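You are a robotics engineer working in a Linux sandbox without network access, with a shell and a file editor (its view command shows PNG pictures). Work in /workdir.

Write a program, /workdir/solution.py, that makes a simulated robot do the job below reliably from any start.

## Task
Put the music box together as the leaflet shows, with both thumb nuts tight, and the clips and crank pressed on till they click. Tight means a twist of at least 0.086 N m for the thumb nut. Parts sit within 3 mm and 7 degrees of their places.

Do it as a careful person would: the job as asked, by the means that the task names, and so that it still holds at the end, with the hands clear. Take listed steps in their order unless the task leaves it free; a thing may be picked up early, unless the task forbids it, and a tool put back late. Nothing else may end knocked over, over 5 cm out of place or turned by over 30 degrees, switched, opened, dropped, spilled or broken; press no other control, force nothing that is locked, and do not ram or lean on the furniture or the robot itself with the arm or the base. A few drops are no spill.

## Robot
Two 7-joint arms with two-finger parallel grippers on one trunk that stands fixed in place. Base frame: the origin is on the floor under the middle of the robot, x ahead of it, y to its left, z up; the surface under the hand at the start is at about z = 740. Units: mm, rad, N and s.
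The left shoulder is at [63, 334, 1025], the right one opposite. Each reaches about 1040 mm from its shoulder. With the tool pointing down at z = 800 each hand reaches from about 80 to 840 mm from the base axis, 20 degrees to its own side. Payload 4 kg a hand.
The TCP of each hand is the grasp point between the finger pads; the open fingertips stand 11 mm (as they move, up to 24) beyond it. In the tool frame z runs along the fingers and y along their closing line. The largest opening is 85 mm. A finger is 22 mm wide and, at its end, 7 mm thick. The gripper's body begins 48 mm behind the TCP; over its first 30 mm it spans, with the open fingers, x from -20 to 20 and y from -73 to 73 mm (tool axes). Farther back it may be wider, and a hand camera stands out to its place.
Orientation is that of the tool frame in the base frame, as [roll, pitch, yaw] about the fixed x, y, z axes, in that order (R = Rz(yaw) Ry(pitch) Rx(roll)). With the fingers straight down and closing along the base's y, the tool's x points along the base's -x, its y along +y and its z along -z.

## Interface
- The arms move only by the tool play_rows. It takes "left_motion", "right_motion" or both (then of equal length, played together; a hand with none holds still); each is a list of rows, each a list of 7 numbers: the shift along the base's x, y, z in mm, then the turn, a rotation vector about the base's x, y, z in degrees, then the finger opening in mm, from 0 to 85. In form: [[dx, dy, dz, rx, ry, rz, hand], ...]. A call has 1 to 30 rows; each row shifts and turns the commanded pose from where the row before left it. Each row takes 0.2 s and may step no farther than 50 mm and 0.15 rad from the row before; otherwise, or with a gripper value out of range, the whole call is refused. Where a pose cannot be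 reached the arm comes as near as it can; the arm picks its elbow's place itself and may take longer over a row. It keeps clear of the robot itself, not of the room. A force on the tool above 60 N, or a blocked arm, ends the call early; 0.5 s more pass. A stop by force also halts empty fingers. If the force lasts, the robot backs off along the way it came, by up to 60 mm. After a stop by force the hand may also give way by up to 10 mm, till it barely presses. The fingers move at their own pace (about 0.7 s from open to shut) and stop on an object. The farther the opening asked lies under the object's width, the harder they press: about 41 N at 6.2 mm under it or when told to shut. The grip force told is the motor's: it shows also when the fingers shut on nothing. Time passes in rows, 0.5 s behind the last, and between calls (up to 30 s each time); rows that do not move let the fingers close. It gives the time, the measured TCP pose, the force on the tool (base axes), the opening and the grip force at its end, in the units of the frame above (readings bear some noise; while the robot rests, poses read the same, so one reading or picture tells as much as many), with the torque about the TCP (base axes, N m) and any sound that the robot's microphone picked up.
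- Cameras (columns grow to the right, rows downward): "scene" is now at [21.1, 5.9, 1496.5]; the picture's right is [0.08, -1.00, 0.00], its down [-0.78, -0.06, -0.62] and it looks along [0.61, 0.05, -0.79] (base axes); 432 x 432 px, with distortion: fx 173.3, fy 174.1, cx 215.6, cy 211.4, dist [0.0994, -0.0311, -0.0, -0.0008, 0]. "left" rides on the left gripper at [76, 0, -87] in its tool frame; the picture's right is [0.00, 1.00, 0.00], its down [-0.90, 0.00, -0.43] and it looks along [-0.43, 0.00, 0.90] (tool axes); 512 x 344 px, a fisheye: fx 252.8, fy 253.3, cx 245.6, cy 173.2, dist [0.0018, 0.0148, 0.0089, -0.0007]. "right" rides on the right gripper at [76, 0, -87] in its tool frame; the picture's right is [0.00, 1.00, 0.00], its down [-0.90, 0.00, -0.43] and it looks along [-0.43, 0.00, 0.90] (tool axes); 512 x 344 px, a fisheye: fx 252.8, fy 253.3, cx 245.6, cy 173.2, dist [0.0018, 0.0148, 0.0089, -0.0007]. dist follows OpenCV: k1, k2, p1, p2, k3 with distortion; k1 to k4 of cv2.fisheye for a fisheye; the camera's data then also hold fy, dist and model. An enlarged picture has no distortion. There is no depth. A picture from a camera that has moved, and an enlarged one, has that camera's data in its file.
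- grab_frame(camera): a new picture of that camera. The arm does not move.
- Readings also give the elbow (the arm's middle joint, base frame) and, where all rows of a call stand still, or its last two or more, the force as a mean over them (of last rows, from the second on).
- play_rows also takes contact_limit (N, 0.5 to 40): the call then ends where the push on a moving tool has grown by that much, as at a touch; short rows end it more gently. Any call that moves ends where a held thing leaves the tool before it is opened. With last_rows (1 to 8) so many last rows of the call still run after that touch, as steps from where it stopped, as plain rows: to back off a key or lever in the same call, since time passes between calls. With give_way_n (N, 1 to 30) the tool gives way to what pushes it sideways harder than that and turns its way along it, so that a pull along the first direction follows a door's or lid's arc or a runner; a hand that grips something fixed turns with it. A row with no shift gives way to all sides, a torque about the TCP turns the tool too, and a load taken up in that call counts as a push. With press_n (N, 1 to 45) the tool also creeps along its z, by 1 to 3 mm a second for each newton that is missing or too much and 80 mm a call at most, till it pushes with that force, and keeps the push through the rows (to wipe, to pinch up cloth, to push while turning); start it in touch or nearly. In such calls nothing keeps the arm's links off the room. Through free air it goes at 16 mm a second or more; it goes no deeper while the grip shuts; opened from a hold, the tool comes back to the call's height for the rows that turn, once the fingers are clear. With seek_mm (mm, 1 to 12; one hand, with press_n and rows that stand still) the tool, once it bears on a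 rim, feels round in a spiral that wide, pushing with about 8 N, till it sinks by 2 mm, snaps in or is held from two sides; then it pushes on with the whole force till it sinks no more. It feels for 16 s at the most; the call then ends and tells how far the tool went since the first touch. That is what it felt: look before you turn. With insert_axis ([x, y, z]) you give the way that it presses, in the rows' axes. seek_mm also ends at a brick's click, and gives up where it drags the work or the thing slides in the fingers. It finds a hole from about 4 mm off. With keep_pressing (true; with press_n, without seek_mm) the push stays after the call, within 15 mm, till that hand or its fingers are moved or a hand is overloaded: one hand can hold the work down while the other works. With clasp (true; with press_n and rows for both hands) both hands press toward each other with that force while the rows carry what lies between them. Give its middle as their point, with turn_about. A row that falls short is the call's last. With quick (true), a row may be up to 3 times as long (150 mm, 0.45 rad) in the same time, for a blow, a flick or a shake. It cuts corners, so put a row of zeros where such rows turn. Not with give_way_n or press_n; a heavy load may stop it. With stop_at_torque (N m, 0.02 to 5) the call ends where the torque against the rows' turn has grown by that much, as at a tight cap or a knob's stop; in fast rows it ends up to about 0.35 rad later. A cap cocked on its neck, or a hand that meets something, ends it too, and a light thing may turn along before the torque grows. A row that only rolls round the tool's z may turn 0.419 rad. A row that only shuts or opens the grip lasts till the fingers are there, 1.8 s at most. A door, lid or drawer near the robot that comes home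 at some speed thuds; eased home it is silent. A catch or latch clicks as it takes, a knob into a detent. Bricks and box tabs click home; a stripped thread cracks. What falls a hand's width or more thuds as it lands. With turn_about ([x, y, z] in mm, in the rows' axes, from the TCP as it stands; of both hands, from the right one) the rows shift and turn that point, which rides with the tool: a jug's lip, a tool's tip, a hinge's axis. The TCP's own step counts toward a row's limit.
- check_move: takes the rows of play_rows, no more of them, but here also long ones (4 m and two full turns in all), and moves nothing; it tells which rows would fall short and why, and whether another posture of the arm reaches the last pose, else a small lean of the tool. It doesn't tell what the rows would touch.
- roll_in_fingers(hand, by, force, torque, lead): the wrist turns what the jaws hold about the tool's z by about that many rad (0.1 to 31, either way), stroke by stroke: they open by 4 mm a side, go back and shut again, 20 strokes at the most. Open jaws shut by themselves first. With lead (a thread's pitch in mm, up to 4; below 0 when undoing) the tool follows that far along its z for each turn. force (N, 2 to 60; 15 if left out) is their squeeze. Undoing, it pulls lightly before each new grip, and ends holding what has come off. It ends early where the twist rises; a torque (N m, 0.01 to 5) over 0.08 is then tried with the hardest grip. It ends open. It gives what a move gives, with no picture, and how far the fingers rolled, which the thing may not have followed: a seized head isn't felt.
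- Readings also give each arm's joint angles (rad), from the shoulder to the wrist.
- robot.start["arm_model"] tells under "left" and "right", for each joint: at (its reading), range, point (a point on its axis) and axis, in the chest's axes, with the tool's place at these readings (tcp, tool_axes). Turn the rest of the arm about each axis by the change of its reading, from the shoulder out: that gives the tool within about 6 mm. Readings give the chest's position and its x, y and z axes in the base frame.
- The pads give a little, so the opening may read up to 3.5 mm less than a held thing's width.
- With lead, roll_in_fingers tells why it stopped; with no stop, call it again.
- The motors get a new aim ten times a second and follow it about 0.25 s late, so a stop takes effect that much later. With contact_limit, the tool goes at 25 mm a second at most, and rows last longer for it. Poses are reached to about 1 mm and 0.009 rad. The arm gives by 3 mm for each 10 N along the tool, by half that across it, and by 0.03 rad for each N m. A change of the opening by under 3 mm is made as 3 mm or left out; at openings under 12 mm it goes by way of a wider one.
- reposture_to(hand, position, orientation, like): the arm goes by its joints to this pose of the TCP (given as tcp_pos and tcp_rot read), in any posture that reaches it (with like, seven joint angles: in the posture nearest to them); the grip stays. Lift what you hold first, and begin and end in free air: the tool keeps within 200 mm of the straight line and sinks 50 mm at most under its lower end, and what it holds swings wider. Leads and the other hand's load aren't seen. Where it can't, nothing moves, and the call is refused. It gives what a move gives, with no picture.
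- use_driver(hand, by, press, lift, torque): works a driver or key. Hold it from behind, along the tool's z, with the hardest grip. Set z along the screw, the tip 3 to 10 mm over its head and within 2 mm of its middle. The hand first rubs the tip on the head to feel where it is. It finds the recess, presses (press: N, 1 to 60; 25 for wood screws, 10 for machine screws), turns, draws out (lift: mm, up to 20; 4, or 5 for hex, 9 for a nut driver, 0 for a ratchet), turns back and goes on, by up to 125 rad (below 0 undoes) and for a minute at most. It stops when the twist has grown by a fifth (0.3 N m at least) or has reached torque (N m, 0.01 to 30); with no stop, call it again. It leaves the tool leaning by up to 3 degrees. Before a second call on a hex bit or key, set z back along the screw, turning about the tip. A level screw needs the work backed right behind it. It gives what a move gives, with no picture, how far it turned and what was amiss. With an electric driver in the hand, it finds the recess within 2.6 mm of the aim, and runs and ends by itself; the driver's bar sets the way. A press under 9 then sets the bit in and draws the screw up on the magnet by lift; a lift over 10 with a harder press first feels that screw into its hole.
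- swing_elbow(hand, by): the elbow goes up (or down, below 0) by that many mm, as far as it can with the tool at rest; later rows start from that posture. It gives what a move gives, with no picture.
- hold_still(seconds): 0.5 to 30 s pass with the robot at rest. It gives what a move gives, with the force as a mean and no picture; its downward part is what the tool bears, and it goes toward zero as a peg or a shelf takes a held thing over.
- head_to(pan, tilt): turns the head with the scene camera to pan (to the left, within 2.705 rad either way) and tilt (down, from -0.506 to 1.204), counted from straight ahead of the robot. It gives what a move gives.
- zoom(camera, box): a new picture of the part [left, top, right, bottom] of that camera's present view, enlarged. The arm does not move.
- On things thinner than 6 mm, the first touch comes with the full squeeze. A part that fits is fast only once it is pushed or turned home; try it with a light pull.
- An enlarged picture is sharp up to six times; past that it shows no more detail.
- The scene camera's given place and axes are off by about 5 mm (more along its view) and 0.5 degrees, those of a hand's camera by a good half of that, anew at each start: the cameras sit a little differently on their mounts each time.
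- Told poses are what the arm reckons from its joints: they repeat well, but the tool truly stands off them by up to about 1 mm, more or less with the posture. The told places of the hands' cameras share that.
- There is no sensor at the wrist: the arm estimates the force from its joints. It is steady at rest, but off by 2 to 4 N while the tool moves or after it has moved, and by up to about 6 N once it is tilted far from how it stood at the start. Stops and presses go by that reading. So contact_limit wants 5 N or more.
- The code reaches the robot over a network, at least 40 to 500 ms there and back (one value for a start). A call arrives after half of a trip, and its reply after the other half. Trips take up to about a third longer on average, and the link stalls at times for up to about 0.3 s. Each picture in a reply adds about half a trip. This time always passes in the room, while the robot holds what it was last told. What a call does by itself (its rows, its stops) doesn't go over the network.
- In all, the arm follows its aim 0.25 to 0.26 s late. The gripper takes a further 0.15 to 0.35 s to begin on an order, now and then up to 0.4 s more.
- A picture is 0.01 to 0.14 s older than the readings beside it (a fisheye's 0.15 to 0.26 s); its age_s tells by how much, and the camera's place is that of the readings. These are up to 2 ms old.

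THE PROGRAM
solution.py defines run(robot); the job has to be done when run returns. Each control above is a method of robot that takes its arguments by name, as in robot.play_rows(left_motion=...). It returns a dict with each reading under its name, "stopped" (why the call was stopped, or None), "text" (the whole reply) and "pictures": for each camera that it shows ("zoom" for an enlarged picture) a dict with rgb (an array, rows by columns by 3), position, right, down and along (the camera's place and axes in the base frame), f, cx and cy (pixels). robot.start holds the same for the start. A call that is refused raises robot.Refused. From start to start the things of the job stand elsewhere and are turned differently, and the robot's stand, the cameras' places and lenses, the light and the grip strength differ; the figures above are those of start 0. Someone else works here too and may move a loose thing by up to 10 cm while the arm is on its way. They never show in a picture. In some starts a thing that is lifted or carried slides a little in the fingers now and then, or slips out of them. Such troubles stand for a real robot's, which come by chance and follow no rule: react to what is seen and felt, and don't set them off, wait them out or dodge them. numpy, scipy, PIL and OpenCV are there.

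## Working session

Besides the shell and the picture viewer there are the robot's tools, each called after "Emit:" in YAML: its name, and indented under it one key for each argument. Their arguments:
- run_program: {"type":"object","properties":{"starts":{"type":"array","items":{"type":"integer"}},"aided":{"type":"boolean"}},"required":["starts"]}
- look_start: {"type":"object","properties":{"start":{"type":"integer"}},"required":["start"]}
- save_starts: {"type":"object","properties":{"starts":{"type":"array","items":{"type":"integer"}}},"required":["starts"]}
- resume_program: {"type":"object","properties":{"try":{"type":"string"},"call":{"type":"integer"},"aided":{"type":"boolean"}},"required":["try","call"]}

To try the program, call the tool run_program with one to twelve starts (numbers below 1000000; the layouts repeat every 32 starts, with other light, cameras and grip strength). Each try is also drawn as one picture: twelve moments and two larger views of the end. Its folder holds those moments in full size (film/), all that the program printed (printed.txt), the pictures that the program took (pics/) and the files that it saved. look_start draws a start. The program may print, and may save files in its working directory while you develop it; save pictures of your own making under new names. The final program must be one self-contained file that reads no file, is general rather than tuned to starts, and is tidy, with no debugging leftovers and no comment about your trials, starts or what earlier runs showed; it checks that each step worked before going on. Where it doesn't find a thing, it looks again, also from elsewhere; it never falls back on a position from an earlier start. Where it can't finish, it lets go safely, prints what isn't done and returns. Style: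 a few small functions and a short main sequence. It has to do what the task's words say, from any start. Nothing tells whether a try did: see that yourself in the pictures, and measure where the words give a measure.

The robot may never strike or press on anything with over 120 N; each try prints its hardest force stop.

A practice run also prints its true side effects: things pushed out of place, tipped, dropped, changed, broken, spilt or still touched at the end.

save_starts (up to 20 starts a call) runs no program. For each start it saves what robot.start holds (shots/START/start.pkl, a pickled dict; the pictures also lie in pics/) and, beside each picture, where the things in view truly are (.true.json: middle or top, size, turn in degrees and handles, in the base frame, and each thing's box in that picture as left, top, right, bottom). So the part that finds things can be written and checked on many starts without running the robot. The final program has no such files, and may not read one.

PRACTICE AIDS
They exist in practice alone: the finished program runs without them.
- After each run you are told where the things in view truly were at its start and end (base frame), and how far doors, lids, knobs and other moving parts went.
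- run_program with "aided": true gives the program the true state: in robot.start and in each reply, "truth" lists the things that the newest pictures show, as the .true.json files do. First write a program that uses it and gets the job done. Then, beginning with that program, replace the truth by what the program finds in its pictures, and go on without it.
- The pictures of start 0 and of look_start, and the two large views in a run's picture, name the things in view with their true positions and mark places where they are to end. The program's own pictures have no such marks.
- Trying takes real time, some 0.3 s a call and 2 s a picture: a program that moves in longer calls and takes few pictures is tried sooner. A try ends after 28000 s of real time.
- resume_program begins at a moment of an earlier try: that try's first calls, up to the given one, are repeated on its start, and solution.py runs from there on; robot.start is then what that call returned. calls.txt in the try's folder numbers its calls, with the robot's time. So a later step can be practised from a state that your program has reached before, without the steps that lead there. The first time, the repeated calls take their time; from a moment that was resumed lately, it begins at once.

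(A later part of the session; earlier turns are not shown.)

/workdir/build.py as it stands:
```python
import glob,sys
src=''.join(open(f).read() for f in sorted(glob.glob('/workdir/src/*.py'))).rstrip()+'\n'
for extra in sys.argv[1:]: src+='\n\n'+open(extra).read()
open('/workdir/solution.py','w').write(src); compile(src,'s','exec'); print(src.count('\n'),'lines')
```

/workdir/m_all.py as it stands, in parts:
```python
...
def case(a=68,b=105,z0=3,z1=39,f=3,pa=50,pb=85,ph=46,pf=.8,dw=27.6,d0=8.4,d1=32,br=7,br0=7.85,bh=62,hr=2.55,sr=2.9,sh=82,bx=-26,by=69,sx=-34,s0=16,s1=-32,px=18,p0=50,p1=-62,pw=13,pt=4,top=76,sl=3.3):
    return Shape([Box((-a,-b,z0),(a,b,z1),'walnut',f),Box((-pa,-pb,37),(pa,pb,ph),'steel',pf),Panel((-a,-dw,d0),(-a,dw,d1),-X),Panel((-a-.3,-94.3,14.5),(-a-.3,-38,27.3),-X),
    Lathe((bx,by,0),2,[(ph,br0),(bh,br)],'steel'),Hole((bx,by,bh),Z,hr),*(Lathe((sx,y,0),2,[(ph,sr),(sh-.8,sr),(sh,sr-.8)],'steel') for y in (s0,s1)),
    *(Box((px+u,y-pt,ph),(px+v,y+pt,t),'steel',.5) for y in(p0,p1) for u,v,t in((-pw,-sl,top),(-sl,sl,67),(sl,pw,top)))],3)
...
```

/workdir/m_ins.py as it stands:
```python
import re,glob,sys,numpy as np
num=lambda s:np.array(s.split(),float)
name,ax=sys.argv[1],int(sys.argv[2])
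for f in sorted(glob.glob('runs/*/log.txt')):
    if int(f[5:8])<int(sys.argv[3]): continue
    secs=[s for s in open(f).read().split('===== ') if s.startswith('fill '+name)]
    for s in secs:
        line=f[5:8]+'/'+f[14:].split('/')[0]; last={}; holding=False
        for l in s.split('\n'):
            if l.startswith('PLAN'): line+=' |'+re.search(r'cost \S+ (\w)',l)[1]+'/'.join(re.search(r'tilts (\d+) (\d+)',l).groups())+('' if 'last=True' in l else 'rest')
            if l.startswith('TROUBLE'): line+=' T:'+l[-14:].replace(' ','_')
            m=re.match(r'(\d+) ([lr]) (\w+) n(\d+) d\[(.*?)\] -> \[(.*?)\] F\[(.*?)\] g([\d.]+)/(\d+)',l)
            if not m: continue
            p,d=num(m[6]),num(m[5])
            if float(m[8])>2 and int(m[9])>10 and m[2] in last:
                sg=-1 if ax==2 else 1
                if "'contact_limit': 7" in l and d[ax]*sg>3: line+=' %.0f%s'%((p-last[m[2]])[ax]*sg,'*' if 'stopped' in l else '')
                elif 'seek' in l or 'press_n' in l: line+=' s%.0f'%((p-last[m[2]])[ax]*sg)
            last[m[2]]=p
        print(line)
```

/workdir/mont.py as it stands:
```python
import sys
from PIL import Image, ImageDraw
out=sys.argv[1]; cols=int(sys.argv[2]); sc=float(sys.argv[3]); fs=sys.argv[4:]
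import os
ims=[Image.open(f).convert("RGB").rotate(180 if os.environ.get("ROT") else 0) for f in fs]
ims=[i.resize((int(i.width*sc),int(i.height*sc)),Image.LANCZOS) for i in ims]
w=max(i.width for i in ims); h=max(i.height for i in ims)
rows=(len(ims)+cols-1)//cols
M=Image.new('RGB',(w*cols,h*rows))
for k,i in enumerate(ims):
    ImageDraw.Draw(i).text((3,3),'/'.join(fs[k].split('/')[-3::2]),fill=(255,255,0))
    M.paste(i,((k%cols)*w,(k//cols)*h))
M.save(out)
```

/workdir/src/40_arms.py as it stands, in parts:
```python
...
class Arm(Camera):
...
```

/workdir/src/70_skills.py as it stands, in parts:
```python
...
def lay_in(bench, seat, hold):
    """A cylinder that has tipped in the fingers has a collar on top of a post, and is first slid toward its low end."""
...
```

Emit:
run_program:
  starts: [58,66]

```text
start 58: the program ran to its end; ended at 278 s after 116 calls; force stops 0; side effects: none; picture: runs/035_start58/film.png
truly, at the start (base frame, mm): pin cylinder middle [627.0, 415.0, 772.0], turned 4.0 degrees; comb block middle [430.0, 450.0, 758.0], turned 40.0 degrees; steel comb middle [451.0, 310.0, 759.0], turned -86.0 degrees; flywheel middle [477.0, -129.0, 767.0], turned -172.0 degrees; trinket drawer middle [485.0, -293.0, 764.0], turned -165.0 degrees; clear cover middle [609.0, -207.0, 789.0], turned 90.0 degrees; bearing clip middle [571.0, 476.0, 754.0], turned -91.0 degrees; bearing clip middle [687.0, 327.0, 754.0], turned -5.0 degrees; thumb nut middle [433.0, 185.0, 755.0], turned 23.0 degrees; thumb nut middle [630.0, 250.0, 755.0], turned -79.0 degrees; crank middle [508.0, -178.0, 763.0], turned 125.0 degrees; music box case middle [595.0, 110.0, 789.0], turned -86.0 degrees; music box work board middle [550.0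, 107.0, 758.0], turned -86.0 degrees
truly, at the end (base frame, mm): pin cylinder middle [615.0, 77.0, 818.0], turned 4.0 degrees; comb block middle [430.0, 450.0, 758.0], turned 40.0 degrees; steel comb middle [451.0, 310.0, 759.0], turned -86.0 degrees; flywheel middle [477.0, -129.0, 767.0], turned -172.0 degrees; trinket drawer middle [485.0, -293.0, 764.0], turned -165.0 degrees; clear cover middle [609.0, -207.0, 789.0], turned 90.0 degrees; bearing clip middle [571.0, 476.0, 754.0], turned -91.0 degrees; bearing clip middle [687.0, 327.0, 754.0], turned -5.0 degrees; thumb nut middle [433.0, 185.0, 755.0], turned 23.0 degrees; thumb nut middle [630.0, 250.0, 755.0], turned -79.0 degrees; crank middle [508.0, -178.0, 763.0], turned 125.0 degrees
The music box is put together.

start 66: the program ran to its end; ended at 309 s after 133 calls; force stops 0; side effects: none; picture: runs/035_start66/film.png
truly, at the start (base frame, mm): pin cylinder middle [762.0, 317.0, 772.0], turned -2.0 degrees; comb block middle [514.0, 311.0, 758.0], turned 60.0 degrees; steel comb middle [576.0, 232.0, 759.0], turned -92.0 degrees; flywheel middle [512.0, -2.0, 767.0], turned 22.0 degrees; trinket drawer middle [521.0, -332.0, 765.0], turned -136.0 degrees; clear cover middle [800.0, -330.0, 788.0], turned -63.0 degrees; bearing clip middle [528.0, 451.0, 751.0], turned 88.0 degrees; bearing clip middle [811.0, 239.0, 754.0], turned 55.0 degrees; thumb nut middle [579.0, 164.0, 755.0], turned 5.0 degrees; thumb nut middle [527.0, 109.0, 755.0], turned -81.0 degrees; crank middle [654.0, -260.0, 763.0], turned -5.0 degrees; music box work board middle [652.0, 20.0, 758.0], turned -92.0 degrees; music box case middle [697.0, 18.0, 789.0], turned -92.0 degrees
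truly, at the end (base frame, mm): pin cylinder middle [710.0, -15.0, 818.0], turned 177.0 degrees; comb block middle [514.0, 311.0, 758.0], turned 60.0 degrees; steel comb middle [576.0, 232.0, 759.0], turned -92.0 degrees; flywheel middle [512.0, -2.0, 767.0], turned 22.0 degrees; trinket drawer middle [521.0, -332.0, 765.0], turned -136.0 degrees; clear cover middle [800.0, -330.0, 788.0], turned -63.0 degrees; bearing clip middle [528.0, 451.0, 751.0], turned 88.0 degrees; bearing clip middle [811.0, 239.0, 754.0], turned 55.0 degrees; thumb nut middle [579.0, 164.0, 755.0], turned 5.0 degrees; thumb nut middle [527.0, 109.0, 755.0], turned -81.0 degrees; crank middle [654.0, -260.0, 763.0], turned -5.0 degrees
The music box is put together.
```

```bash
cd /workdir && python3 m_ins.py pin 2 35; for s in 58 66; do awk '/===== fill pin/,0' runs/035_start$s/log.txt | grep -v "match case" | grep -A4 -m1 " -18.8 *\]" | cut -c1-135; done
```

```text
035/58 |l1/0 3* s10
035/66 |l41/30 5* s8
104 l play n12 d[  0.   -0.  -18.8] -> [18.26  5.31 89.1 ] F[ 0.8 -2.6 -0.6] g31.1/35 dj0.38 {'contact_limit': 7} {'stopped': 'stopped 
105 l play n7 d[0. 0. 0.] -> [17.17  8.3  79.5 ] F[ 0.2 -0.6  0.8] g31.1/35 dj0.34 {'press_n': 10, 'insert_axis': [4.1254066679802165e-
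  d29 match cylinder 0.78 at [ 18.06 -33.2   68.04] moved [ 0.39  0.06 -0.08] [-0.04 -0.    0.03]
107 l play n3 d[ 0.16 -1.99 -0.1 ] -> [17.39  7.18 79.3 ] F[ 0.5  1.2 -0.9] g31.1/35 dj0.34 {'contact_limit': 7} 
108 l play n3 d[0. 0. 0.] -> [17.12  6.2  79.5 ] F[ 0.6  0.7 -0.7] g38.5/0 dj0.34  
122 l play n12 d[  0.    0.  -18.8] -> [18.83 17.96 94.66] F[ 0.  -1.5 -1.7] g32.0/40 dj0.03 {'contact_limit': 7} {'stopped': 'stopped 
123 l play n7 d[0. 0. 0.] -> [15.6  18.65 86.66] F[ 0.9 -3.1 -0.5] g31.6/41 dj0.04 {'press_n': 10, 'insert_axis': [2.1488222469295634e-
  d31 match cylinder 0.60 at [ 14.66 -32.59  72.24] moved [ 0.38  0.02 -0.32] [ 0.74 -0.01  0.58]
125 l play n3 d[0. 0. 0.] -> [15.7  18.76 86.66] F[ 0.5 -2.  -0.4] g38.8/0 dj0.04  
126 l play n14 d[-0.32  0.02 30.  ] -> [ 16.21  18.57 117.26] F[-0.8 -0.8 -1.6] g38.8/0 dj0.04 {'contact_limit': 15} 
```

```bash
cd /workdir && python3 build.py dbg.py
```

```text
1940 lines
```

Emit:
run_program:
  starts: [59,63,64,65,67,68,69,70,71,72,73,91]

```text
start 59: the program ran to its end; ended at 2261 s after 840 calls; force stops 0; side effects: none; picture: runs/036_start59/film.png
truly, at the start (base frame, mm): pin cylinder middle [684.0, 287.0, 772.0], turned 4.0 degrees; comb block middle [796.0, -8.0, 751.0], turned -97.0 degrees; steel comb middle [508.0, 183.0, 759.0], turned -86.0 degrees; flywheel middle [490.0, -65.0, 767.0], turned -80.0 degrees; trinket drawer middle [571.0, -415.0, 765.0], turned 33.0 degrees; clear cover middle [717.0, -346.0, 789.0], turned -104.0 degrees; bearing clip middle [503.0, 36.0, 754.0], turned -126.0 degrees; bearing clip middle [600.0, 356.0, 754.0], turned -178.0 degrees; thumb nut middle [437.0, 357.0, 755.0], turned -59.0 degrees; thumb nut middle [494.0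, 405.0, 750.0], turned 9.0 degrees; crank middle [597.0, -299.0, 763.0], turned -160.0 degrees; music box work board middle [606.0, -21.0, 758.0], turned -86.0 degrees; music box case middle [651.0, -18.0, 789.0], turned -86.0 degrees
truly, at the end (base frame, mm): pin cylinder middle [676.0, -53.0, 818.0], turned 4.0 degrees; comb block middle [622.0, -31.0, 804.0], turned -87.0 degrees; steel comb middle [633.0, -30.0, 817.0], turned -88.0 degrees; flywheel middle [626.0, 46.0, 813.0], turned -51.0 degrees; trinket drawer middle [612.0, -23.0, 769.0], turned -87.0 degrees; clear cover middle [656.0, -20.0, 828.0], turned -87.0 degrees; bearing clip middle [671.0, 30.0, 825.0], turned 93.0 degrees; bearing clip middle [677.0, -82.0, 825.0], turned -87.0 degrees; thumb nut middle [621.0, -7.0, 827.0], turned -69.0 degrees; thumb nut middle [623.0, -55.0, 827.0], turned -171.0 degrees; crank middle [682.0, -152.0, 806.0], turned 4.0 degrees
Trying again: the left arm was stopped in row 8 (left hand): the held thing left the tool; the commanded pose is now the measured one.
Trying again: the bearing clip is not in its seat.
Trying again: the comb block is not in the fingers.
Trying again: the right arm was stopped in row 4 (right hand): the held thing left the tool; the commanded pose is now the measured one.
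Trying again: the trinket drawer does not go in.
Trying again: the fingers do not get down round the crank.
Trying again: the fingers do not get down round the crank.
Trying again: the fingers do not get down round the crank.
Trying again: the fingers do not get down round the crank.
Trying again: something is in the way of the right hand.
Trying again: the clear cover is no longer where it was.
The music box is put together.

start 63: the program ran to its end; ended at 1357 s after 471 calls; force stops 0; side effects: none; picture: runs/036_start63/film.png
truly, at the start (base frame, mm): pin cylinder middle [623.0, 228.0, 772.0], turned 1.0 degrees; comb block middle [413.0, 18.0, 758.0], turned -134.0 degrees; steel comb middle [440.0, 135.0, 759.0], turned -89.0 degrees; flywheel middle [394.0, -303.0, 767.0], turned -133.0 degrees; trinket drawer middle [438.0, -443.0, 766.0], turned 11.0 degrees; clear cover middle [603.0, -393.0, 789.0], turned -5.0 degrees; bearing clip middle [554.0, 151.0, 754.0], turned -103.0 degrees; bearing clip middle [681.0, -1.0, 754.0], turned -175.0 degrees; thumb nut middle [392.0, 327.0, 755.0], turned 168.0 degrees; thumb nut middle [351.0, -52.0, 748.0], turned -134.0 degrees; crank middle [481.0, -336.0, 763.0], turned 36.0 degrees; music box case middle [571.0, -74.0, 789.0], turned -89.0 degrees; music box work board middle [526.0, -74.0, 758.0], turned -89.0 degrees
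truly, at the end (base frame, mm): pin cylinder middle [591.0, -109.0, 818.0], turned 0.0 degrees; comb block middle [539.0, -84.0, 804.0], turned 90.0 degrees; steel comb middle [550.0, -84.0, 817.0], turned -90.0 degrees; flywheel middle [547.0, -8.0, 813.0], turned -133.0 degrees; trinket drawer middle [529.0, -76.0, 769.0], turned -90.0 degrees; clear cover middle [572.0, -77.0, 828.0], turned -90.0 degrees; bearing clip middle [591.0, -26.0, 825.0], turned 90.0 degrees; bearing clip middle [591.0, -138.0, 825.0], turned -89.0 degrees; thumb nut middle [539.0, -108.0, 827.0], turned 153.0 degrees; thumb nut middle [539.0, -60.0, 827.0], turned -123.0 degrees; crank middle [591.0, -209.0, 806.0], turned 0.0 degrees
The music box is put together.

start 64: the program ran to its end; ended at 2481 s after 1019 calls; force stops 0; side effects: none; picture: runs/036_start64/film.png
truly, at the start (base frame, mm): pin cylinder middle [675.0, 388.0, 772.0], turned 5.0 degrees; comb block middle [500.0, 132.0, 758.0], turned 115.0 degrees; steel comb middle [500.0, 282.0, 759.0], turned -85.0 degrees; flywheel middle [460.0, -65.0, 767.0], turned -6.0 degrees; trinket drawer middle [503.0, -315.0, 764.0], turned -47.0 degrees; clear cover middle [715.0, -190.0, 789.0], turned 52.0 degrees; bearing clip middle [758.0, 312.0, 746.0], turned 167.0 degrees; bearing clip middle [499.0, 397.0, 754.0], turned 124.0 degrees; thumb nut middle [523.0, 479.0, 755.0], turned 147.0 degrees; thumb nut middle [426.0, 167.0, 752.0], turned -135.0 degrees; crank middle [581.0, -188.0, 763.0], turned 55.0 degrees; music box work board middle [600.0, 79.0, 758.0], turned -85.0 degrees; music box case middle [645.0, 83.0, 789.0], turned -85.0 degrees
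truly, at the end (base frame, mm): pin cylinder middle [678.0, 54.0, 818.0], turned 6.0 degrees; comb block middle [625.0, 75.0, 804.0], turned 95.0 degrees; steel comb middle [635.0, 75.0, 817.0], turned -85.0 degrees; flywheel middle [625.0, 152.0, 813.0], turned 144.0 degrees; trinket drawer middle [613.0, 81.0, 769.0], turned -85.0 degrees; clear cover middle [657.0, 84.0, 828.0], turned -85.0 degrees; bearing clip middle [681.0, 25.0, 825.0], turned -85.0 degrees; bearing clip middle [671.0, 136.0, 825.0], turned 95.0 degrees; thumb nut middle [622.0, 98.0, 827.0], turned 118.0 degrees; thumb nut middle [626.0, 50.0, 827.0], turned 32.0 degrees; crank middle [688.0, -45.0, 806.0], turned 5.0 degrees
Trying again: the left arm was stopped in row 7 (left hand): the held thing left the tool; the commanded pose is now the measured one.
Trying again: the right arm was stopped in row 10 (right hand): the held thing left the tool; the commanded pose is now the measured one.
Trying again: the trinket drawer does not go in.
Trying again: the trinket drawer does not go in.
Trying again: something is in the way of the left hand.
Trying again: the trinket drawer does not go in.
Trying again: the crank is not in the fingers.
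Trying again: the crank is not in the fingers.
The music box is put together.

start 65: the program ran to its end; ended at 1501 s after 461 calls; force stops 0; side effects: none; picture: runs/036_start65/film.png
truly, at the start (base frame, mm): pin cylinder middle [670.0, 202.0, 772.0], turned 0.0 degrees; comb block middle [473.0, 290.0, 758.0], turned 126.0 degrees; steel comb middle [487.0, 110.0, 759.0], turned -90.0 degrees; flywheel middle [496.0, -252.0, 767.0], turned -117.0 degrees; trinket drawer middle [478.0, -497.0, 764.0], turned 28.0 degrees; clear cover middle [664.0, -464.0, 789.0], turned 97.0 degrees; bearing clip middle [738.0, -5.0, 752.0], turned 0.0 degrees; bearing clip middle [540.0, 43.0, 754.0], turned 16.0 degrees; thumb nut middle [535.0, 236.0, 755.0], turned -146.0 degrees; thumb nut middle [594.0, 36.0, 755.0], turned 89.0 degrees; crank middle [564.0, -408.0, 763.0], turned 47.0 degrees; music box case middle [617.0, -99.0, 789.0], turned -90.0 degrees; music box work board middle [572.0, -100.0, 758.0], turned -90.0 degrees
truly, at the end (base frame, mm): pin cylinder middle [639.0, -135.0, 818.0], turned 0.0 degrees; comb block middle [586.0, -110.0, 804.0], turned -91.0 degrees; steel comb middle [597.0, -109.0, 817.0], turned -90.0 degrees; flywheel middle [594.0, -33.0, 813.0], turned 63.0 degrees; trinket drawer middle [576.0, -102.0, 769.0], turned -90.0 degrees; clear cover middle [620.0, -103.0, 828.0], turned -90.0 degrees; bearing clip middle [638.0, -164.0, 825.0], turned -90.0 degrees; bearing clip middle [639.0, -52.0, 825.0], turned 90.0 degrees; thumb nut middle [586.0, -134.0, 827.0], turned -165.0 degrees; thumb nut middle [586.0, -86.0, 827.0], turned 130.0 degrees; crank middle [638.0, -234.0, 806.0],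 turned 0.0 degrees
The music box is put together.

start 67: the program ran to its end; ended at 1635 s after 549 calls; force stops 0; side effects: none; picture: runs/036_start67/film.png
truly, at the start (base frame, mm): pin cylinder middle [782.0, 297.0, 772.0], turned -2.0 degrees; comb block middle [710.0, 432.0, 756.0], turned 99.0 degrees; steel comb middle [596.0, 211.0, 759.0], turned -92.0 degrees; flywheel middle [563.0, 13.0, 767.0], turned 4.0 degrees; trinket drawer middle [621.0, -413.0, 761.0], turned -90.0 degrees; clear cover middle [832.0, -319.0, 788.0], turned -25.0 degrees; bearing clip middle [636.0, 291.0, 754.0], turned -176.0 degrees; bearing clip middle [519.0, 354.0, 752.0], turned 178.0 degrees; thumb nut middle [507.0, 231.0, 748.0], turned -29.0 degrees; thumb nut middle [736.0, 315.0, 755.0], turned 67.0 degrees; crank middle [653.0, -286.0, 763.0], turned 39.0 degrees; music box work board middle [674.0, -1.0, 758.0], turned -92.0 degrees; music box case middle [719.0, -3.0, 789.0], turned -92.0 degrees
truly, at the end (base frame, mm): pin cylinder middle [726.0, -30.0, 818.0], turned 171.0 degrees; comb block middle [678.0, 3.0, 804.0], turned 82.0 degrees; steel comb middle [690.0, 0.0, 817.0], turned -98.0 degrees; flywheel middle [698.0, 77.0, 813.0], turned 91.0 degrees; trinket drawer middle [670.0, 11.0, 769.0], turned -98.0 degrees; clear cover middle [713.0, 4.0, 828.0], turned -98.0 degrees; bearing clip middle [738.0, 52.0, 825.0], turned 82.0 degrees; bearing clip middle [723.0, -59.0, 825.0], turned -98.0 degrees; thumb nut middle [675.0, -22.0, 827.0], turned -86.0 degrees; thumb nut middle [682.0, 26.0, 827.0], turned 50.0 degrees; crank middle [713.0, -129.0, 806.0], turned -8.0 degrees
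Trying again: the crank is not in its seat.
The music box is put together.

start 68: the program ran to its end; ended at 1875 s after 718 calls; force stops 0; side effects: none; picture: runs/036_start68/film.png
truly, at the start (base frame, mm): pin cylinder middle [642.0, 200.0, 772.0], turned 0.0 degrees; comb block middle [448.0, -125.0, 758.0], turned -57.0 degrees; steel comb middle [459.0, 108.0, 759.0], turned -90.0 degrees; flywheel middle [497.0, -264.0, 767.0], turned 150.0 degrees; trinket drawer middle [471.0, -510.0, 763.0], turned 41.0 degrees; clear cover middle [620.0, -391.0, 789.0], turned -90.0 degrees; bearing clip middle [592.0, 82.0, 754.0], turned -145.0 degrees; bearing clip middle [398.0, 211.0, 754.0], turned -179.0 degrees; thumb nut middle [475.0, -3.0, 755.0], turned -67.0 degrees; thumb nut middle [397.0, -22.0, 755.0], turned -155.0 degrees; crank middle [540.0, -390.0, 763.0], turned -179.0 degrees; music box case middle [589.0, -102.0, 789.0], turned -90.0 degrees; music box work board middle [544.0, -102.0, 758.0], turned -90.0 degrees
truly, at the end (base frame, mm): pin cylinder middle [613.0, -137.0, 818.0], turned 0.0 degrees; comb block middle [561.0, -112.0, 804.0], turned -90.0 degrees; steel comb middle [572.0, -112.0, 817.0], turned -90.0 degrees; flywheel middle [569.0, -35.0, 813.0], turned 105.0 degrees; trinket drawer middle [551.0, -104.0, 769.0], turned -90.0 degrees; clear cover middle [595.0, -104.0, 828.0], turned -90.0 degrees; bearing clip middle [613.0, -54.0, 825.0], turned -91.0 degrees; bearing clip middle [613.0, -166.0, 825.0], turned -90.0 degrees; thumb nut middle [561.0, -88.0, 827.0], turned 46.0 degrees; thumb nut middle [561.0, -136.0, 827.0], turned 14.0 degrees; crank middle [614.0, -236.0, 806.0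], turned 0.0 degrees
Trying again: the bearing clip is not in its seat.
Trying again: the left arm does not get there.
Trying again: the bearing clip is not in its seat.
Trying again: the case is not to be seen.
The music box is put together.

start 69: the program ran to its end; ended at 1571 s after 582 calls; force stops 0; side effects: none; picture: runs/036_start69/film.png
truly, at the start (base frame, mm): pin cylinder middle [639.0, 376.0, 772.0], turned 0.0 degrees; comb block middle [381.0, 75.0, 758.0], turned -165.0 degrees; steel comb middle [456.0, 284.0, 759.0], turned -90.0 degrees; flywheel middle [710.0, 167.0, 759.0], turned 126.0 degrees; trinket drawer middle [457.0, -299.0, 767.0], turned 100.0 degrees; clear cover middle [615.0, -297.0, 789.0], turned 115.0 degrees; bearing clip middle [564.0, 201.0, 754.0], turned -79.0 degrees; bearing clip middle [405.0, 219.0, 754.0], turned -153.0 degrees; thumb nut middle [552.0, 387.0, 755.0], turned 85.0 degrees; thumb nut middle [486.0, 354.0, 755.0], turned -109.0 degrees; crank middle [447.0, -201.0, 767.0], turned -90.0 degrees; music box case middle [585.0, 75.0, 789.0], turned -90.0 degrees; music box work board middle [540.0, 75.0, 758.0], turned -90.0 degrees
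truly, at the end (base frame, mm): pin cylinder middle [608.0, 43.0, 818.0], turned 180.0 degrees; comb block middle [556.0, 67.0, 804.0], turned -90.0 degrees; steel comb middle [567.0, 68.0, 817.0], turned -90.0 degrees; flywheel middle [564.0, 144.0, 813.0], turned 7.0 degrees; trinket drawer middle [546.0, 75.0, 769.0], turned -90.0 degrees; clear cover middle [590.0, 76.0, 828.0], turned -90.0 degrees; bearing clip middle [608.0, 14.0, 825.0], turned -89.0 degrees; bearing clip middle [608.0, 126.0, 825.0], turned 90.0 degrees; thumb nut middle [556.0, 91.0, 827.0], turned 54.0 degrees; thumb nut middle [556.0, 43.0, 827.0], turned 117.0 degrees; crank middle [607.0, -57.0, 806.0], turned 0.0 degrees
Trying again: the pin cylinder does not sit right.
The music box is put together.

start 70: the program ran to its end; ended at 1509 s after 532 calls; force stops 0; side effects: none; picture: runs/036_start70/film.png
truly, at the start (base frame, mm): pin cylinder middle [703.0, 346.0, 772.0], turned 0.0 degrees; comb block middle [546.0, 358.0, 758.0], turned -130.0 degrees; steel comb middle [520.0, 254.0, 759.0], turned -90.0 degrees; flywheel middle [429.0, 51.0, 759.0], turned -4.0 degrees; trinket drawer middle [748.0, -303.0, 761.0], turned 164.0 degrees; clear cover middle [638.0, -323.0, 789.0], turned 89.0 degrees; bearing clip middle [465.0, 327.0, 754.0], turned 111.0 degrees; bearing clip middle [716.0, 208.0, 754.0], turned -131.0 degrees; thumb nut middle [527.0, 168.0, 755.0], turned 13.0 degrees; thumb nut middle [519.0, 447.0, 755.0], turned 126.0 degrees; crank middle [474.0, -237.0, 763.0], turned -42.0 degrees; music box case middle [649.0, 44.0, 789.0], turned -90.0 degrees; music box work board middle [604.0, 44.0, 758.0], turned -90.0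 degrees
truly, at the end (base frame, mm): pin cylinder middle [678.0, 15.0, 818.0], turned 3.0 degrees; comb block middle [625.0, 37.0, 804.0], turned -87.0 degrees; steel comb middle [636.0, 38.0, 817.0], turned -88.0 degrees; flywheel middle [629.0, 114.0, 813.0], turned -78.0 degrees; trinket drawer middle [614.0, 44.0, 769.0], turned -87.0 degrees; clear cover middle [658.0, 47.0, 828.0], turned -87.0 degrees; bearing clip middle [674.0, 98.0, 825.0], turned 92.0 degrees; bearing clip middle [679.0, -14.0, 825.0], turned -88.0 degrees; thumb nut middle [623.0, 61.0, 827.0], turned -52.0 degrees; thumb nut middle [626.0, 13.0, 827.0], turned -19.0 degrees; crank middle [685.0, -84.0, 806.0], turned 3.0 degrees
The music box is put together.

start 71: the program ran to its end; ended at 1583 s after 563 calls; force stops 0; side effects: none; picture: runs/036_start71/film.png
truly, at the start (base frame, mm): pin cylinder middle [658.0, 246.0, 772.0], turned -5.0 degrees; comb block middle [396.0, 112.0, 758.0], turned 89.0 degrees; steel comb middle [468.0, 171.0, 759.0], turned -95.0 degrees; flywheel middle [475.0, -276.0, 767.0], turned -20.0 degrees; trinket drawer middle [447.0, -389.0, 767.0], turned -5.0 degrees; clear cover middle [649.0, -365.0, 789.0], turned 6.0 degrees; bearing clip middle [687.0, 26.0, 754.0], turned 49.0 degrees; bearing clip middle [601.0, 390.0, 748.0], turned 69.0 degrees; thumb nut middle [395.0, 379.0, 748.0], turned -164.0 degrees; thumb nut middle [408.0, 282.0, 755.0], turned 86.0 degrees; crank middle [517.0, -361.0, 763.0], turned -157.0 degrees; music box case middle [578.0, -49.0, 789.0], turned -95.0 degrees; music box work board middle [533.0, -46.0, 758.0], turned -95.0 degrees; music box leaflet middle [836.0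, 7.0, 873.0], turned -100.0 degrees
truly, at the end (base frame, mm): pin cylinder middle [596.0, -86.0, 818.0], turned -5.0 degrees; comb block middle [547.0, -56.0, 804.0], turned 85.0 degrees; steel comb middle [558.0, -58.0, 817.0], turned -95.0 degrees; flywheel middle [561.0, 19.0, 813.0], turned -155.0 degrees; trinket drawer middle [537.0, -47.0, 769.0], turned -95.0 degrees; clear cover middle [581.0, -52.0, 828.0], turned -95.0 degrees; bearing clip middle [604.0, -4.0, 825.0], turned 84.0 degrees; bearing clip middle [594.0, -115.0, 825.0], turned -95.0 degrees; thumb nut middle [544.0, -81.0, 827.0], turned -160.0 degrees; thumb nut middle [549.0, -33.0, 827.0], turned 116.0 degrees; crank middle [586.0, -185.0, 806.0], turned -5.0 degrees
Trying again: the crank does not go in.
The music box is put together.

start 72: the program ran to its end; ended at 1630 s after 552 calls; force stops 0; side effects: none; picture: runs/036_start72/film.png
truly, at the start (base frame, mm): pin cylinder middle [755.0, 242.0, 772.0], turned 3.0 degrees; comb block middle [522.0, -83.0, 758.0], turned 43.0 degrees; steel comb middle [576.0, 143.0, 759.0], turned -88.0 degrees; flywheel middle [507.0, -200.0, 759.0], turned 48.0 degrees; trinket drawer middle [565.0, -386.0, 761.0], turned 173.0 degrees; clear cover middle [837.0, -390.0, 789.0], turned -177.0 degrees; bearing clip middle [801.0, 343.0, 754.0], turned -29.0 degrees; bearing clip middle [528.0, 26.0, 754.0], turned 153.0 degrees; thumb nut middle [667.0, 201.0, 755.0], turned -65.0 degrees; thumb nut middle [734.0, 370.0, 751.0], turned -17.0 degrees; crank middle [669.0, -343.0, 763.0], turned 154.0 degrees; music box work board middle [668.0, -63.0, 758.0], turned -88.0 degrees; music box case middle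 [713.0, -61.0, 789.0], turned -88.0 degrees
truly, at the end (base frame, mm): pin cylinder middle [735.0, -95.0, 818.0], turned 2.0 degrees; comb block middle [682.0, -72.0, 804.0], turned 92.0 degrees; steel comb middle [693.0, -73.0, 817.0], turned -89.0 degrees; flywheel middle [687.0, 4.0, 813.0], turned -27.0 degrees; trinket drawer middle [672.0, -65.0, 769.0], turned -88.0 degrees; clear cover middle [716.0, -64.0, 828.0], turned -87.0 degrees; bearing clip middle [736.0, -125.0, 825.0], turned -88.0 degrees; bearing clip middle [732.0, -13.0, 825.0], turned 92.0 degrees; thumb nut middle [681.0, -49.0, 827.0], turned -50.0 degrees; thumb nut middle [683.0, -97.0, 827.0], turned -177.0 degrees; crank middle [739.0, -195.0, 806.0], turned 2.0 degrees
Trying again: the thumb nut is no longer where it was.
The music box is put together.

start 73: the program ran to its end; ended at 1443 s after 483 calls; force stops 0; side effects: none; picture: runs/036_start73/film.png
truly, at the start (base frame, mm): pin cylinder middle [666.0, 299.0, 772.0], turned 1.0 degrees; comb block middle [736.0, 230.0, 756.0], turned -126.0 degrees; steel comb middle [484.0, 204.0, 759.0], turned -89.0 degrees; flywheel middle [747.0, -36.0, 759.0], turned 110.0 degrees; trinket drawer middle [472.0, -410.0, 761.0], turned -141.0 degrees; clear cover middle [670.0, -353.0, 789.0], turned 108.0 degrees; bearing clip middle [420.0, 108.0, 754.0], turned -2.0 degrees; bearing clip middle [399.0, 356.0, 752.0], turned -179.0 degrees; thumb nut middle [584.0, 222.0, 755.0], turned -141.0 degrees; thumb nut middle [657.0, 176.0, 755.0], turned 157.0 degrees; crank middle [464.0, -276.0, 763.0], turned 166.0 degrees; music box case middle [617.0, -4.0, 789.0], turned -89.0 degrees;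 music box work board middle [572.0, -5.0, 758.0], turned -89.0 degrees
truly, at the end (base frame, mm): pin cylinder middle [636.0, -33.0, 818.0], turned 1.0 degrees; comb block middle [583.0, -8.0, 804.0], turned -90.0 degrees; steel comb middle [595.0, -9.0, 817.0], turned -90.0 degrees; flywheel middle [591.0, 68.0, 813.0], turned -175.0 degrees; trinket drawer middle [573.0, -1.0, 769.0], turned -89.0 degrees; clear cover middle [617.0, -1.0, 828.0], turned -89.0 degrees; bearing clip middle [635.0, 50.0, 825.0], turned 91.0 degrees; bearing clip middle [636.0, -62.0, 825.0], turned -90.0 degrees; thumb nut middle [583.0, -33.0, 827.0], turned -138.0 degrees; thumb nut middle [583.0, 15.0, 827.0], turned 107.0 degrees; crank middle [638.0, -133.0, 806.0], turned 1.0 degrees
The music box is put together.

start 91: the program ran to its end; ended at 1722 s after 578 calls; force stops 0; side effects: none; picture: runs/036_start91/film.png
truly, at the start (base frame, mm): pin cylinder middle [685.0, 286.0, 772.0], turned 4.0 degrees; comb block middle [796.0, -8.0, 751.0], turned -97.0 degrees; steel comb middle [508.0, 183.0, 759.0], turned -86.0 degrees; flywheel middle [490.0, -65.0, 767.0], turned -80.0 degrees; trinket drawer middle [571.0, -415.0, 765.0], turned 33.0 degrees; clear cover middle [717.0, -346.0, 789.0], turned -104.0 degrees; bearing clip middle [503.0, 36.0, 754.0], turned -126.0 degrees; bearing clip middle [600.0, 356.0, 754.0], turned -178.0 degrees; thumb nut middle [437.0, 357.0, 755.0], turned -59.0 degrees; thumb nut middle [494.0, 405.0, 750.0], turned 9.0 degrees; crank middle [597.0, -299.0, 763.0], turned -160.0 degrees; music box case middle [651.0, -18.0, 789.0], turned -86.0 degrees; music box work board middle [606.0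, -21.0, 758.0], turned -86.0 degrees
truly, at the end (base frame, mm): pin cylinder middle [672.0, -51.0, 818.0], turned 4.0 degrees; comb block middle [619.0, -28.0, 804.0], turned 94.0 degrees; steel comb middle [630.0, -28.0, 817.0], turned -86.0 degrees; flywheel middle [622.0, 49.0, 813.0], turned -125.0 degrees; trinket drawer middle [609.0, -22.0, 769.0], turned -86.0 degrees; clear cover middle [690.0, -268.0, 789.0], turned -103.0 degrees; bearing clip middle [667.0, 33.0, 825.0], turned 93.0 degrees; bearing clip middle [674.0, -79.0, 825.0], turned -85.0 degrees; thumb nut middle [617.0, -4.0, 827.0], turned -48.0 degrees; thumb nut middle [621.0, -52.0, 827.0], turned 29.0 degrees; crank middle [598.0, -299.0, 763.0], turned -160.0 degrees
Trying again: the fingers do not get down round the crank.
Trying again: the fingers do not get down round the crank.
Trying again: the fingers do not get down round the crank.
Trying again: the fingers do not get down round the crank.
Trying again: the fingers do not get down round the crank.
Trying again: the fingers do not get down round the crank.
Trying again: the fingers do not get down round the crank.
Trying again: the fingers do not get down round the crank.
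Trying again: the fingers do not get down round the crank.
Stopped: the fingers do not get down round the crank. Not fitted: crank, clear cover.
```

```bash
cd /workdir && awk '/===== fill crank/,0' runs/036_start91/log.txt | grep -v "match case" | cut -c1-150 | head -24; awk '/===== fill crank/,0' runs/036_start91/log.txt | grep -E "PLAN" | cut -c1-100| tail -3; grep -E "cover" runs/036_start91/log.txt | cut -c1-130; grep -E "cover" runs/036_start59/log.txt | cut -c1-130 | head -8; n=$(awk '/===== fill crank/,0' runs/036_start91/log.txt | grep -m1 -oE "d[0-9]+ match crank" | grep -oE "[0-9]+"); rm -f v/a.png; python3 mont.py v/a.png 3 0.8 $(printf "runs/036_start91/d%03d.jpg runs/036_start91/d%03d.jpg" $n $((n+2))) runs/036_start91/d0$(grep -m1 -oE "d[0-9]+ recognise cover" runs/036_start91/log.txt | grep -oE "[0-9]+").jpg
```

```text
===== fill crank t 1366.7
PLAN crank cost 0.98 right w12.8 last=True from [ -73. -277.   15.] tilts 15 45 end [  19. -116.   70.] cpu 3
422 r play n3 d[0. 0. 0.] -> [-122.37  -15.02  160.36] F[-0.5 -0.7 -1.8] g26.8/0 dj0.35  
423 r play n11 d[  62.74 -247.64  -83.31] -> [ -76.78 -267.71   77.06] F[-0.8 -0.1 -2.2] g26.8/0 dj0.22  
  d120 match crank 0.85 at [ -72.09 -277.69   14.83] moved [ 0.67 -0.37 -0.02] [ 0.74  0.09 -0.13]
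425 r play n2 d[  1.52   1.   -14.88] -> [ -74.85 -265.83   62.26] F[-0.6  1.4 -1.1] g26.8/0 dj0.21  
426 r play n15 d[ -0.27  -1.   -30.08] -> [ -74.7  -266.54   48.46] F[-1.  -0.2 -0.2] g26.8/0 dj0.20 {'contact_limit': 7} {'stopped': 'stopped in row 
427 r play n9 d[ -0.47  -0.3  -16.28] -> [ -74.39 -266.46   48.66] F[-1.   0.6  0.4] g26.8/0 dj0.21 {'contact_limit': 7} {'stopped': 'stopped in row 3
TROUBLE the fingers do not get down round the crank
428 r play n15 d[-0.04 -0.02 30.  ] -> [ -75.22 -266.91   77.96] F[-1.6 -2.  -3. ] g26.8/0 dj0.21 {'contact_limit': 15} 
429 r play n13 d[ 52.61 216.18 246.65] -> [ -8.09 -54.42 325.26] F[-1.6  1.  -2.9] g26.8/0 dj0.16  
430 r play n3 d[0. 0. 0.] -> [ -8.09 -54.42 325.36] F[-1.6  1.1 -2.9] g84.8/0 dj0.16  
432 r play n6 d[-50.53 -62.47 -26.98] -> [ -62.99 -114.28  298.16] F[-1.6 -0.3 -1.5] g84.8/0 dj0.15  
434 r play n9 d[  26.07 -140.04 -139.75] -> [ -45.58 -254.91  158.46] F[-0.4 -0.7 -2.2] g84.8/0 dj0.15  
436 r play n6 d[-44.87 -71.87  -6.06] -> [ -95.54 -323.51  152.86] F[-1.   0.3 -1.6] g84.8/0 dj0.15  
  d122 recognise crank 0.78 at [ -72.1  -277.88   14.62] moved [-0.01 -0.19 -0.22] [-0.48 -0.38 -0.03]
PLAN crank cost 0.99 right w12.8 last=True from [ -72. -278.   15.] tilts 16 45 end [  19. -115.   70.] cpu 3
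438 r play n3 d[0. 0. 0.] -> [ -95.48 -324.21  151.86] F[-1.2 -0.4 -1.4] g26.8/0 dj0.15  
439 r play n8 d[ 15.26  61.21 -74.2 ] -> [ -76.21 -263.64   78.66] F[-0.8  0.8 -1.4] g26.8/0 dj0.23  
  d123 match crank 0.84 at [ -72.41 -277.39   14.57] moved [-0.31  0.49 -0.05] [0.4  0.37 0.08]
441 r play n2 d[ -0.09  -0.08 -15.93] -> [ -75.96 -264.36   61.96] F[-2.2 -1.6 -0.9] g26.8/0 dj0.22  
442 r play n14 d[ -0.39   0.62 -29.23] -> [ -75.6  -263.48   47.56] F[-2.9 -0.6 -0.4] g26.8/0 dj0.21 {'contact_limit': 7} {'stopped': 'stopped in row 
443 r play n8 d[ -0.69  -0.28 -14.83] -> [ -75.21 -263.7    47.56] F[-1.8  0.4 -0.2] g26.8/0 dj0.21 {'contact_limit': 7} {'stopped': 'stopped in row 4
TROUBLE the fingers do not get down round the crank
PLAN crank cost 0.99 right w12.8 last=True from [ -72. -278.   15.] tilts 16 45 end [  20. -115.   7
PLAN crank cost 0.99 right w12.8 last=True from [ -72. -277.   15.] tilts 16 45 end [  20. -115.   7
PLAN crank cost 0.99 right w12.8 last=True from [ -72. -278.   15.] tilts 16 45 end [  20. -115.   7
===== locate clear cover t 109.6
  d12 recognise cover 0.87 at [  44.86 -332.36   41.27] moved [-0.85  5.11  3.09] [0.55 0.34 0.8 ]
===== locate clear cover t 125.5
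  d13 recognise cover 0.88 at [  43.78 -331.26   40.85] moved [-1.75  5.73  2.45] [0.71 0.15 1.09]
===== fill clear cover t 2138.4
PLAN clear cover cost 0.11 right w17.6 last=True from [  44. -331.   41.] tilts 15 15 end [ 3. -2. 39.] cpu 1
  d210 match cover 0.17 at [  44.61 -327.89   42.12] moved [0.83 3.37 1.27] [-2.26  5.36 -0.27]
TROUBLE the clear cover is no longer where it was
  d212 recognise cover 0.85 at [  26.56 -295.37   41.55] moved [-17.22  35.89   0.71] [   0.6    -0.2  -179.82]
  d213 recognise cover 0.85 at [  26.47 -295.42   41.31] moved [-0.09 -0.05 -0.25] [  -0.16    0.79 -179.97]
```

View /workdir/v/a.png

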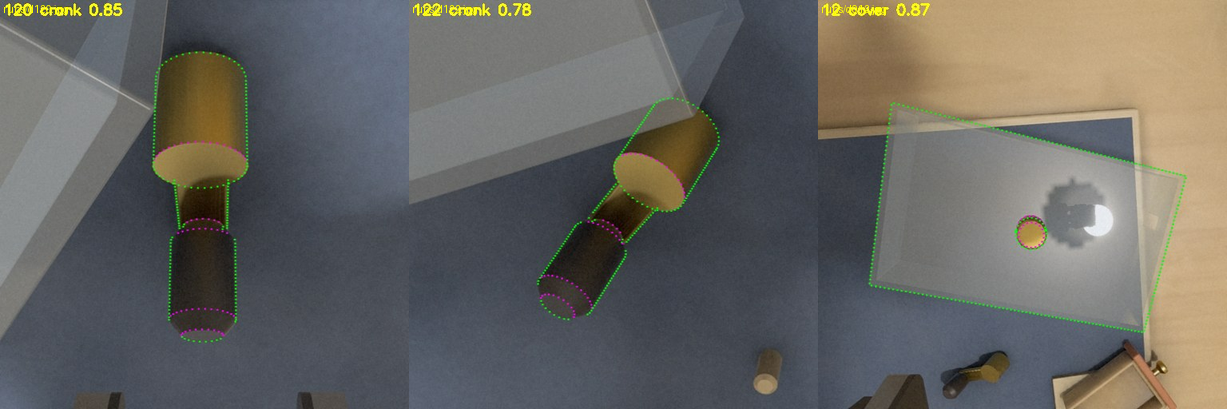

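```bash
cd /workdir && grep -h REACH runs/036*/log.txt | cut -c1-50,90-260; f(){ grep -v "match case" runs/036_start$1/log.txt | grep -m1 -B$3 -A$4 "TROUBLE.*$2" | cut -c1-${5:-135}; echo; }; f 68 "does not get there" 8 0; f 64 "in the way" 7 1; f 69 "sit right" 17 0 | head -9;  python3 m_ins.py trinket 0 36 | paste -sd';'; python3 m_ins.py crank 1 32 | paste -sd';'
```

```text
179 l play n30 d[  0.26 -17.29   6.82] -> [-12.15 42 dj0.02  {'REACH': 'row 26 (row 26: joint 4 at its end (1 is at the shoulder); short by 5.0 mm and 0.052 rad)'}
180 l play n6 d[29.96 -2.19 -2.78] -> [-11.85  38.j0.04  {'REACH': 'row 1 (row 1: joint 4 at its end (1 is at the shoulder); short by 9.0 mm and 0.087 rad)'}
181 l play n6 d[29.66 -2.19 -3.18] -> [-11.85  38.j0.06  {'REACH': 'row 1 (row 1: joint 4 at its end (1 is at the shoulder); short by 10.0 mm and 0.105 rad)'}
182 l play n4 d[29.66 -2.19 -3.18] -> [-11.85  38.j0.06  {'REACH': 'row 1 (row 1: joint 4 at its end (1 is at the shoulder); short by 10.0 mm and 0.122 rad)'}
183 l play n4 d[29.66 -2.19 -3.18] -> [-11.85  38.j0.06  {'REACH': 'row 1 (row 1: joint 4 at its end (1 is at the shoulder); short by 10.0 mm and 0.122 rad)'}
176 l play n3 d[0. 0. 0.] -> [17.74 52.94 95.96] F[0.8 0.8 0. ] g33.5/42 dj0.07  
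177 l play n14 d[-0.38 -0.01 30.  ] -> [ 17.64  52.94 126.16] F[ 1.2  0.5 -0.5] g33.5/42 dj0.06 {'contact_limit': 15} 
  d46 match clip 0.87 at [ 17.71  41.59 105.2 ] moved [-0.   -0.01 -3.87] [72.85  2.63  3.36]
179 l play n30 d[  0.26 -17.29   6.82] -> [-12.15  38.02 135.76] F[ 0.9  0.4 -0.7] g33.5/42 dj0.02  {'REACH': 'row 26 (row 26: joint 4 
180 l play n6 d[29.96 -2.19 -2.78] -> [-11.85  38.02 136.16] F[ 0.1  0.1 -0.4] g33.5/42 dj0.04  {'REACH': 'row 1 (row 1: joint 4 at its
181 l play n6 d[29.66 -2.19 -3.18] -> [-11.85  38.02 136.16] F[-0.4  0.4 -0.7] g33.5/42 dj0.06  {'REACH': 'row 1 (row 1: joint 4 at its
182 l play n4 d[29.66 -2.19 -3.18] -> [-11.85  38.02 136.16] F[-0.4  0.6 -0.6] g33.5/41 dj0.06  {'REACH': 'row 1 (row 1: joint 4 at its
183 l play n4 d[29.66 -2.19 -3.18] -> [-11.85  38.02 136.06] F[-0.4  0.5 -0.6] g33.5/42 dj0.06  {'REACH': 'row 1 (row 1: joint 4 at its
TROUBLE the left arm does not get there

643 l play n3 d[0. 0. 0.] -> [-144.82 -104.74   22.52] F[ 1.   0.6 -0.2] g53.9/44 dj0.31  
644 l play n15 d[-0.02  0.2  30.  ] -> [-145.12 -104.72   51.72] F[ 1.1  2.2 -1.8] g53.9/45 dj0.32 {'contact_limit': 15} 
  d172 match drawer 0.71 at [-135.01 -104.62   42.89] moved [-0.06 -0.15  0.13] [-0.02  0.04  0.04]
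646 l play n11 d[ 55.1  108.52  75.75] -> [-81.6   -0.76 127.92] F[ 0.7  1.2 -1.5] g53.9/44 dj0.35  
  d173 match drawer 0.72 at [-71.12  -1.11 119.15] moved [-0.01 -0.05  0.07] [-0.02  0.23  0.05]
649 l play n9 d[-46.82  -2.88 -97.16] -> [-127.23   -0.6    38.92] F[-0.1  3.8 13.8] g53.9/44 dj0.29  
650 l play n2 d[-1.32  0.52 -8.16] -> [-127.13   -0.6    38.42] F[-1.7  5.7 26.7] g53.9/44 dj0.29  
TROUBLE something is in the way of the left hand
651 l play n15 d[-0.01  0.2  30.  ] -> [-130.34    0.65   52.42] F[-0.3  3.1 -2.7] g53.9/44 dj0.33 {'contact_limit': 15} 

120 l play n3 d[ 0.83 -0.4  -9.67] -> [19.39  9.17 90.12] F[-0.3 -1.1  0.2] g31.4/41 dj0.45  
  d28 match cylinder 0.69 at [ 19.41 -34.27  82.45] moved [-0.01 -0.21  0.02] [ 0.07  0.   -0.  ]
123 l play n2 d[-0.49  0.49  0.17] -> [18.59  9.48 90.32] F[ 0.1 -1.5 -0.7] g31.4/42 dj0.45  
124 l play n12 d[  0.   -0.  -18.8] -> [18.79  9.68 84.42] F[-1.4 -1.5  0.8] g31.1/42 dj0.46 {'contact_limit': 7} {'stopped': 'stopped 
125 l play n7 d[0. 0. 0.] -> [18.09  8.78 79.62] F[-1.  -2.2  0.7] g31.1/42 dj0.46 {'press_n': 10, 'insert_axis': [1.0587095143853942e-
  d30 match cylinder 0.86 at [ 18.33 -37.23  78.69] moved [ 0.17 -2.35  5.1 ] [-3.61  0.    0.23]
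127 l play n3 d[-0.02  1.99 -0.19] -> [18.   10.88 79.42] F[-1.7 -2.2  0.3] g31.1/42 dj0.46 {'contact_limit': 7} 
128 l play n3 d[0. 0. 0.] -> [18.   10.88 79.42] F[-1.8 -2.1  0.6] g38.5/0 dj0.46  
129 l play n14 d[ 0.2  0.  30. ] -> [ 17.9   10.98 109.42] F[ 0.6 -1.   0.4] g38.5/0 dj0.47 {'contact_limit': 15} 
036/59 |r5/0 3* 3* 3* 3* 3* 3* 3* 3* 3* T:does_not_go_in |r1/0 38;036/63 |r1/0 38;036/64 |r4/0 2* 3* 3* 2* 2* 2* 2* 2* 2* T:does_not_go_in |r2/0 4* 3* 3* 3* 5* 4* 4* 3* 3* T:does_not_go_in |l2/0 T:_the_left_hand |l2/0 3* 3* 3* 4* 2* 3* 3* 3* 3* T:does_not_go_in |l2/0 3* 3* 3* 3* 38;036/65 |r7/0 38;036/67 |r1/0 38;036/68 |r8/0 4* 2* 4* 3* 5* T:not_to_be_seen |r2/0 2* 3* 4* 4* 4* 39;036/69 |r3/0 38;036/70 |r16/15rest |l2/0 38;036/71 |r3/0 38;036/72 |r2/0 38;036/73 |r2/0 39;036/91 |r5/0 2* 37
032/24 |r15/47 14;032/52 |r31/30 13;032/53 |r31/30 14;032/54 |r30/30 14;032/55 |r31/30 14;032/56 |r16/47 13;032/57 |r31/33 13;032/58 |r32/30 13;032/60 |r32/30 T:e_measured_one |r3/0rest |l60/41rest T:in_the_fingers |l45/52rest |r31/30 12;032/61 |r30/30 4* 14;032/62 |r3/15rest |l45/52rest |r31/30 13;036/59 |r18/45 T:ound_the_crank |r18/45 T:ound_the_crank |r18/45 T:ound_the_crank |r18/45 T:ound_the_crank |r18/45 T:the_right_hand |r31/30 14;036/63 |r31/30 13;036/64 |r16/45 T:in_the_fingers |r16/45 T:in_the_fingers |r16/45 13;036/65 |r16/45 14;036/67 |r31/30 14 T:ot_in_its_seat |r36/15 14;036/68 |r29/29rest |r31/30 12;036/69 |r39/45 14;036/70 |r31/30 13;036/71 |r36/33 4* 4* 4* 4* 3* 3* 4* T:does_not_go_in |r15/45 14;036/72 |r30/30 4* 13;036/73 |r31/30 14;036/91 |r15/45 T:ound_the_crank |r16/45 T:ound_the_crank |r16/45 T:ound_the_crank |r15/45 T:ound_the_crank |r15/45 T:ound_the_crank |r16/45 T:ound_the_crank |r16/45 T:ound_the_crank |r16/45 T:ound_the_crank |r16/45 T:ound_the_crank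 |r16/45 T:ound_the_crank
```

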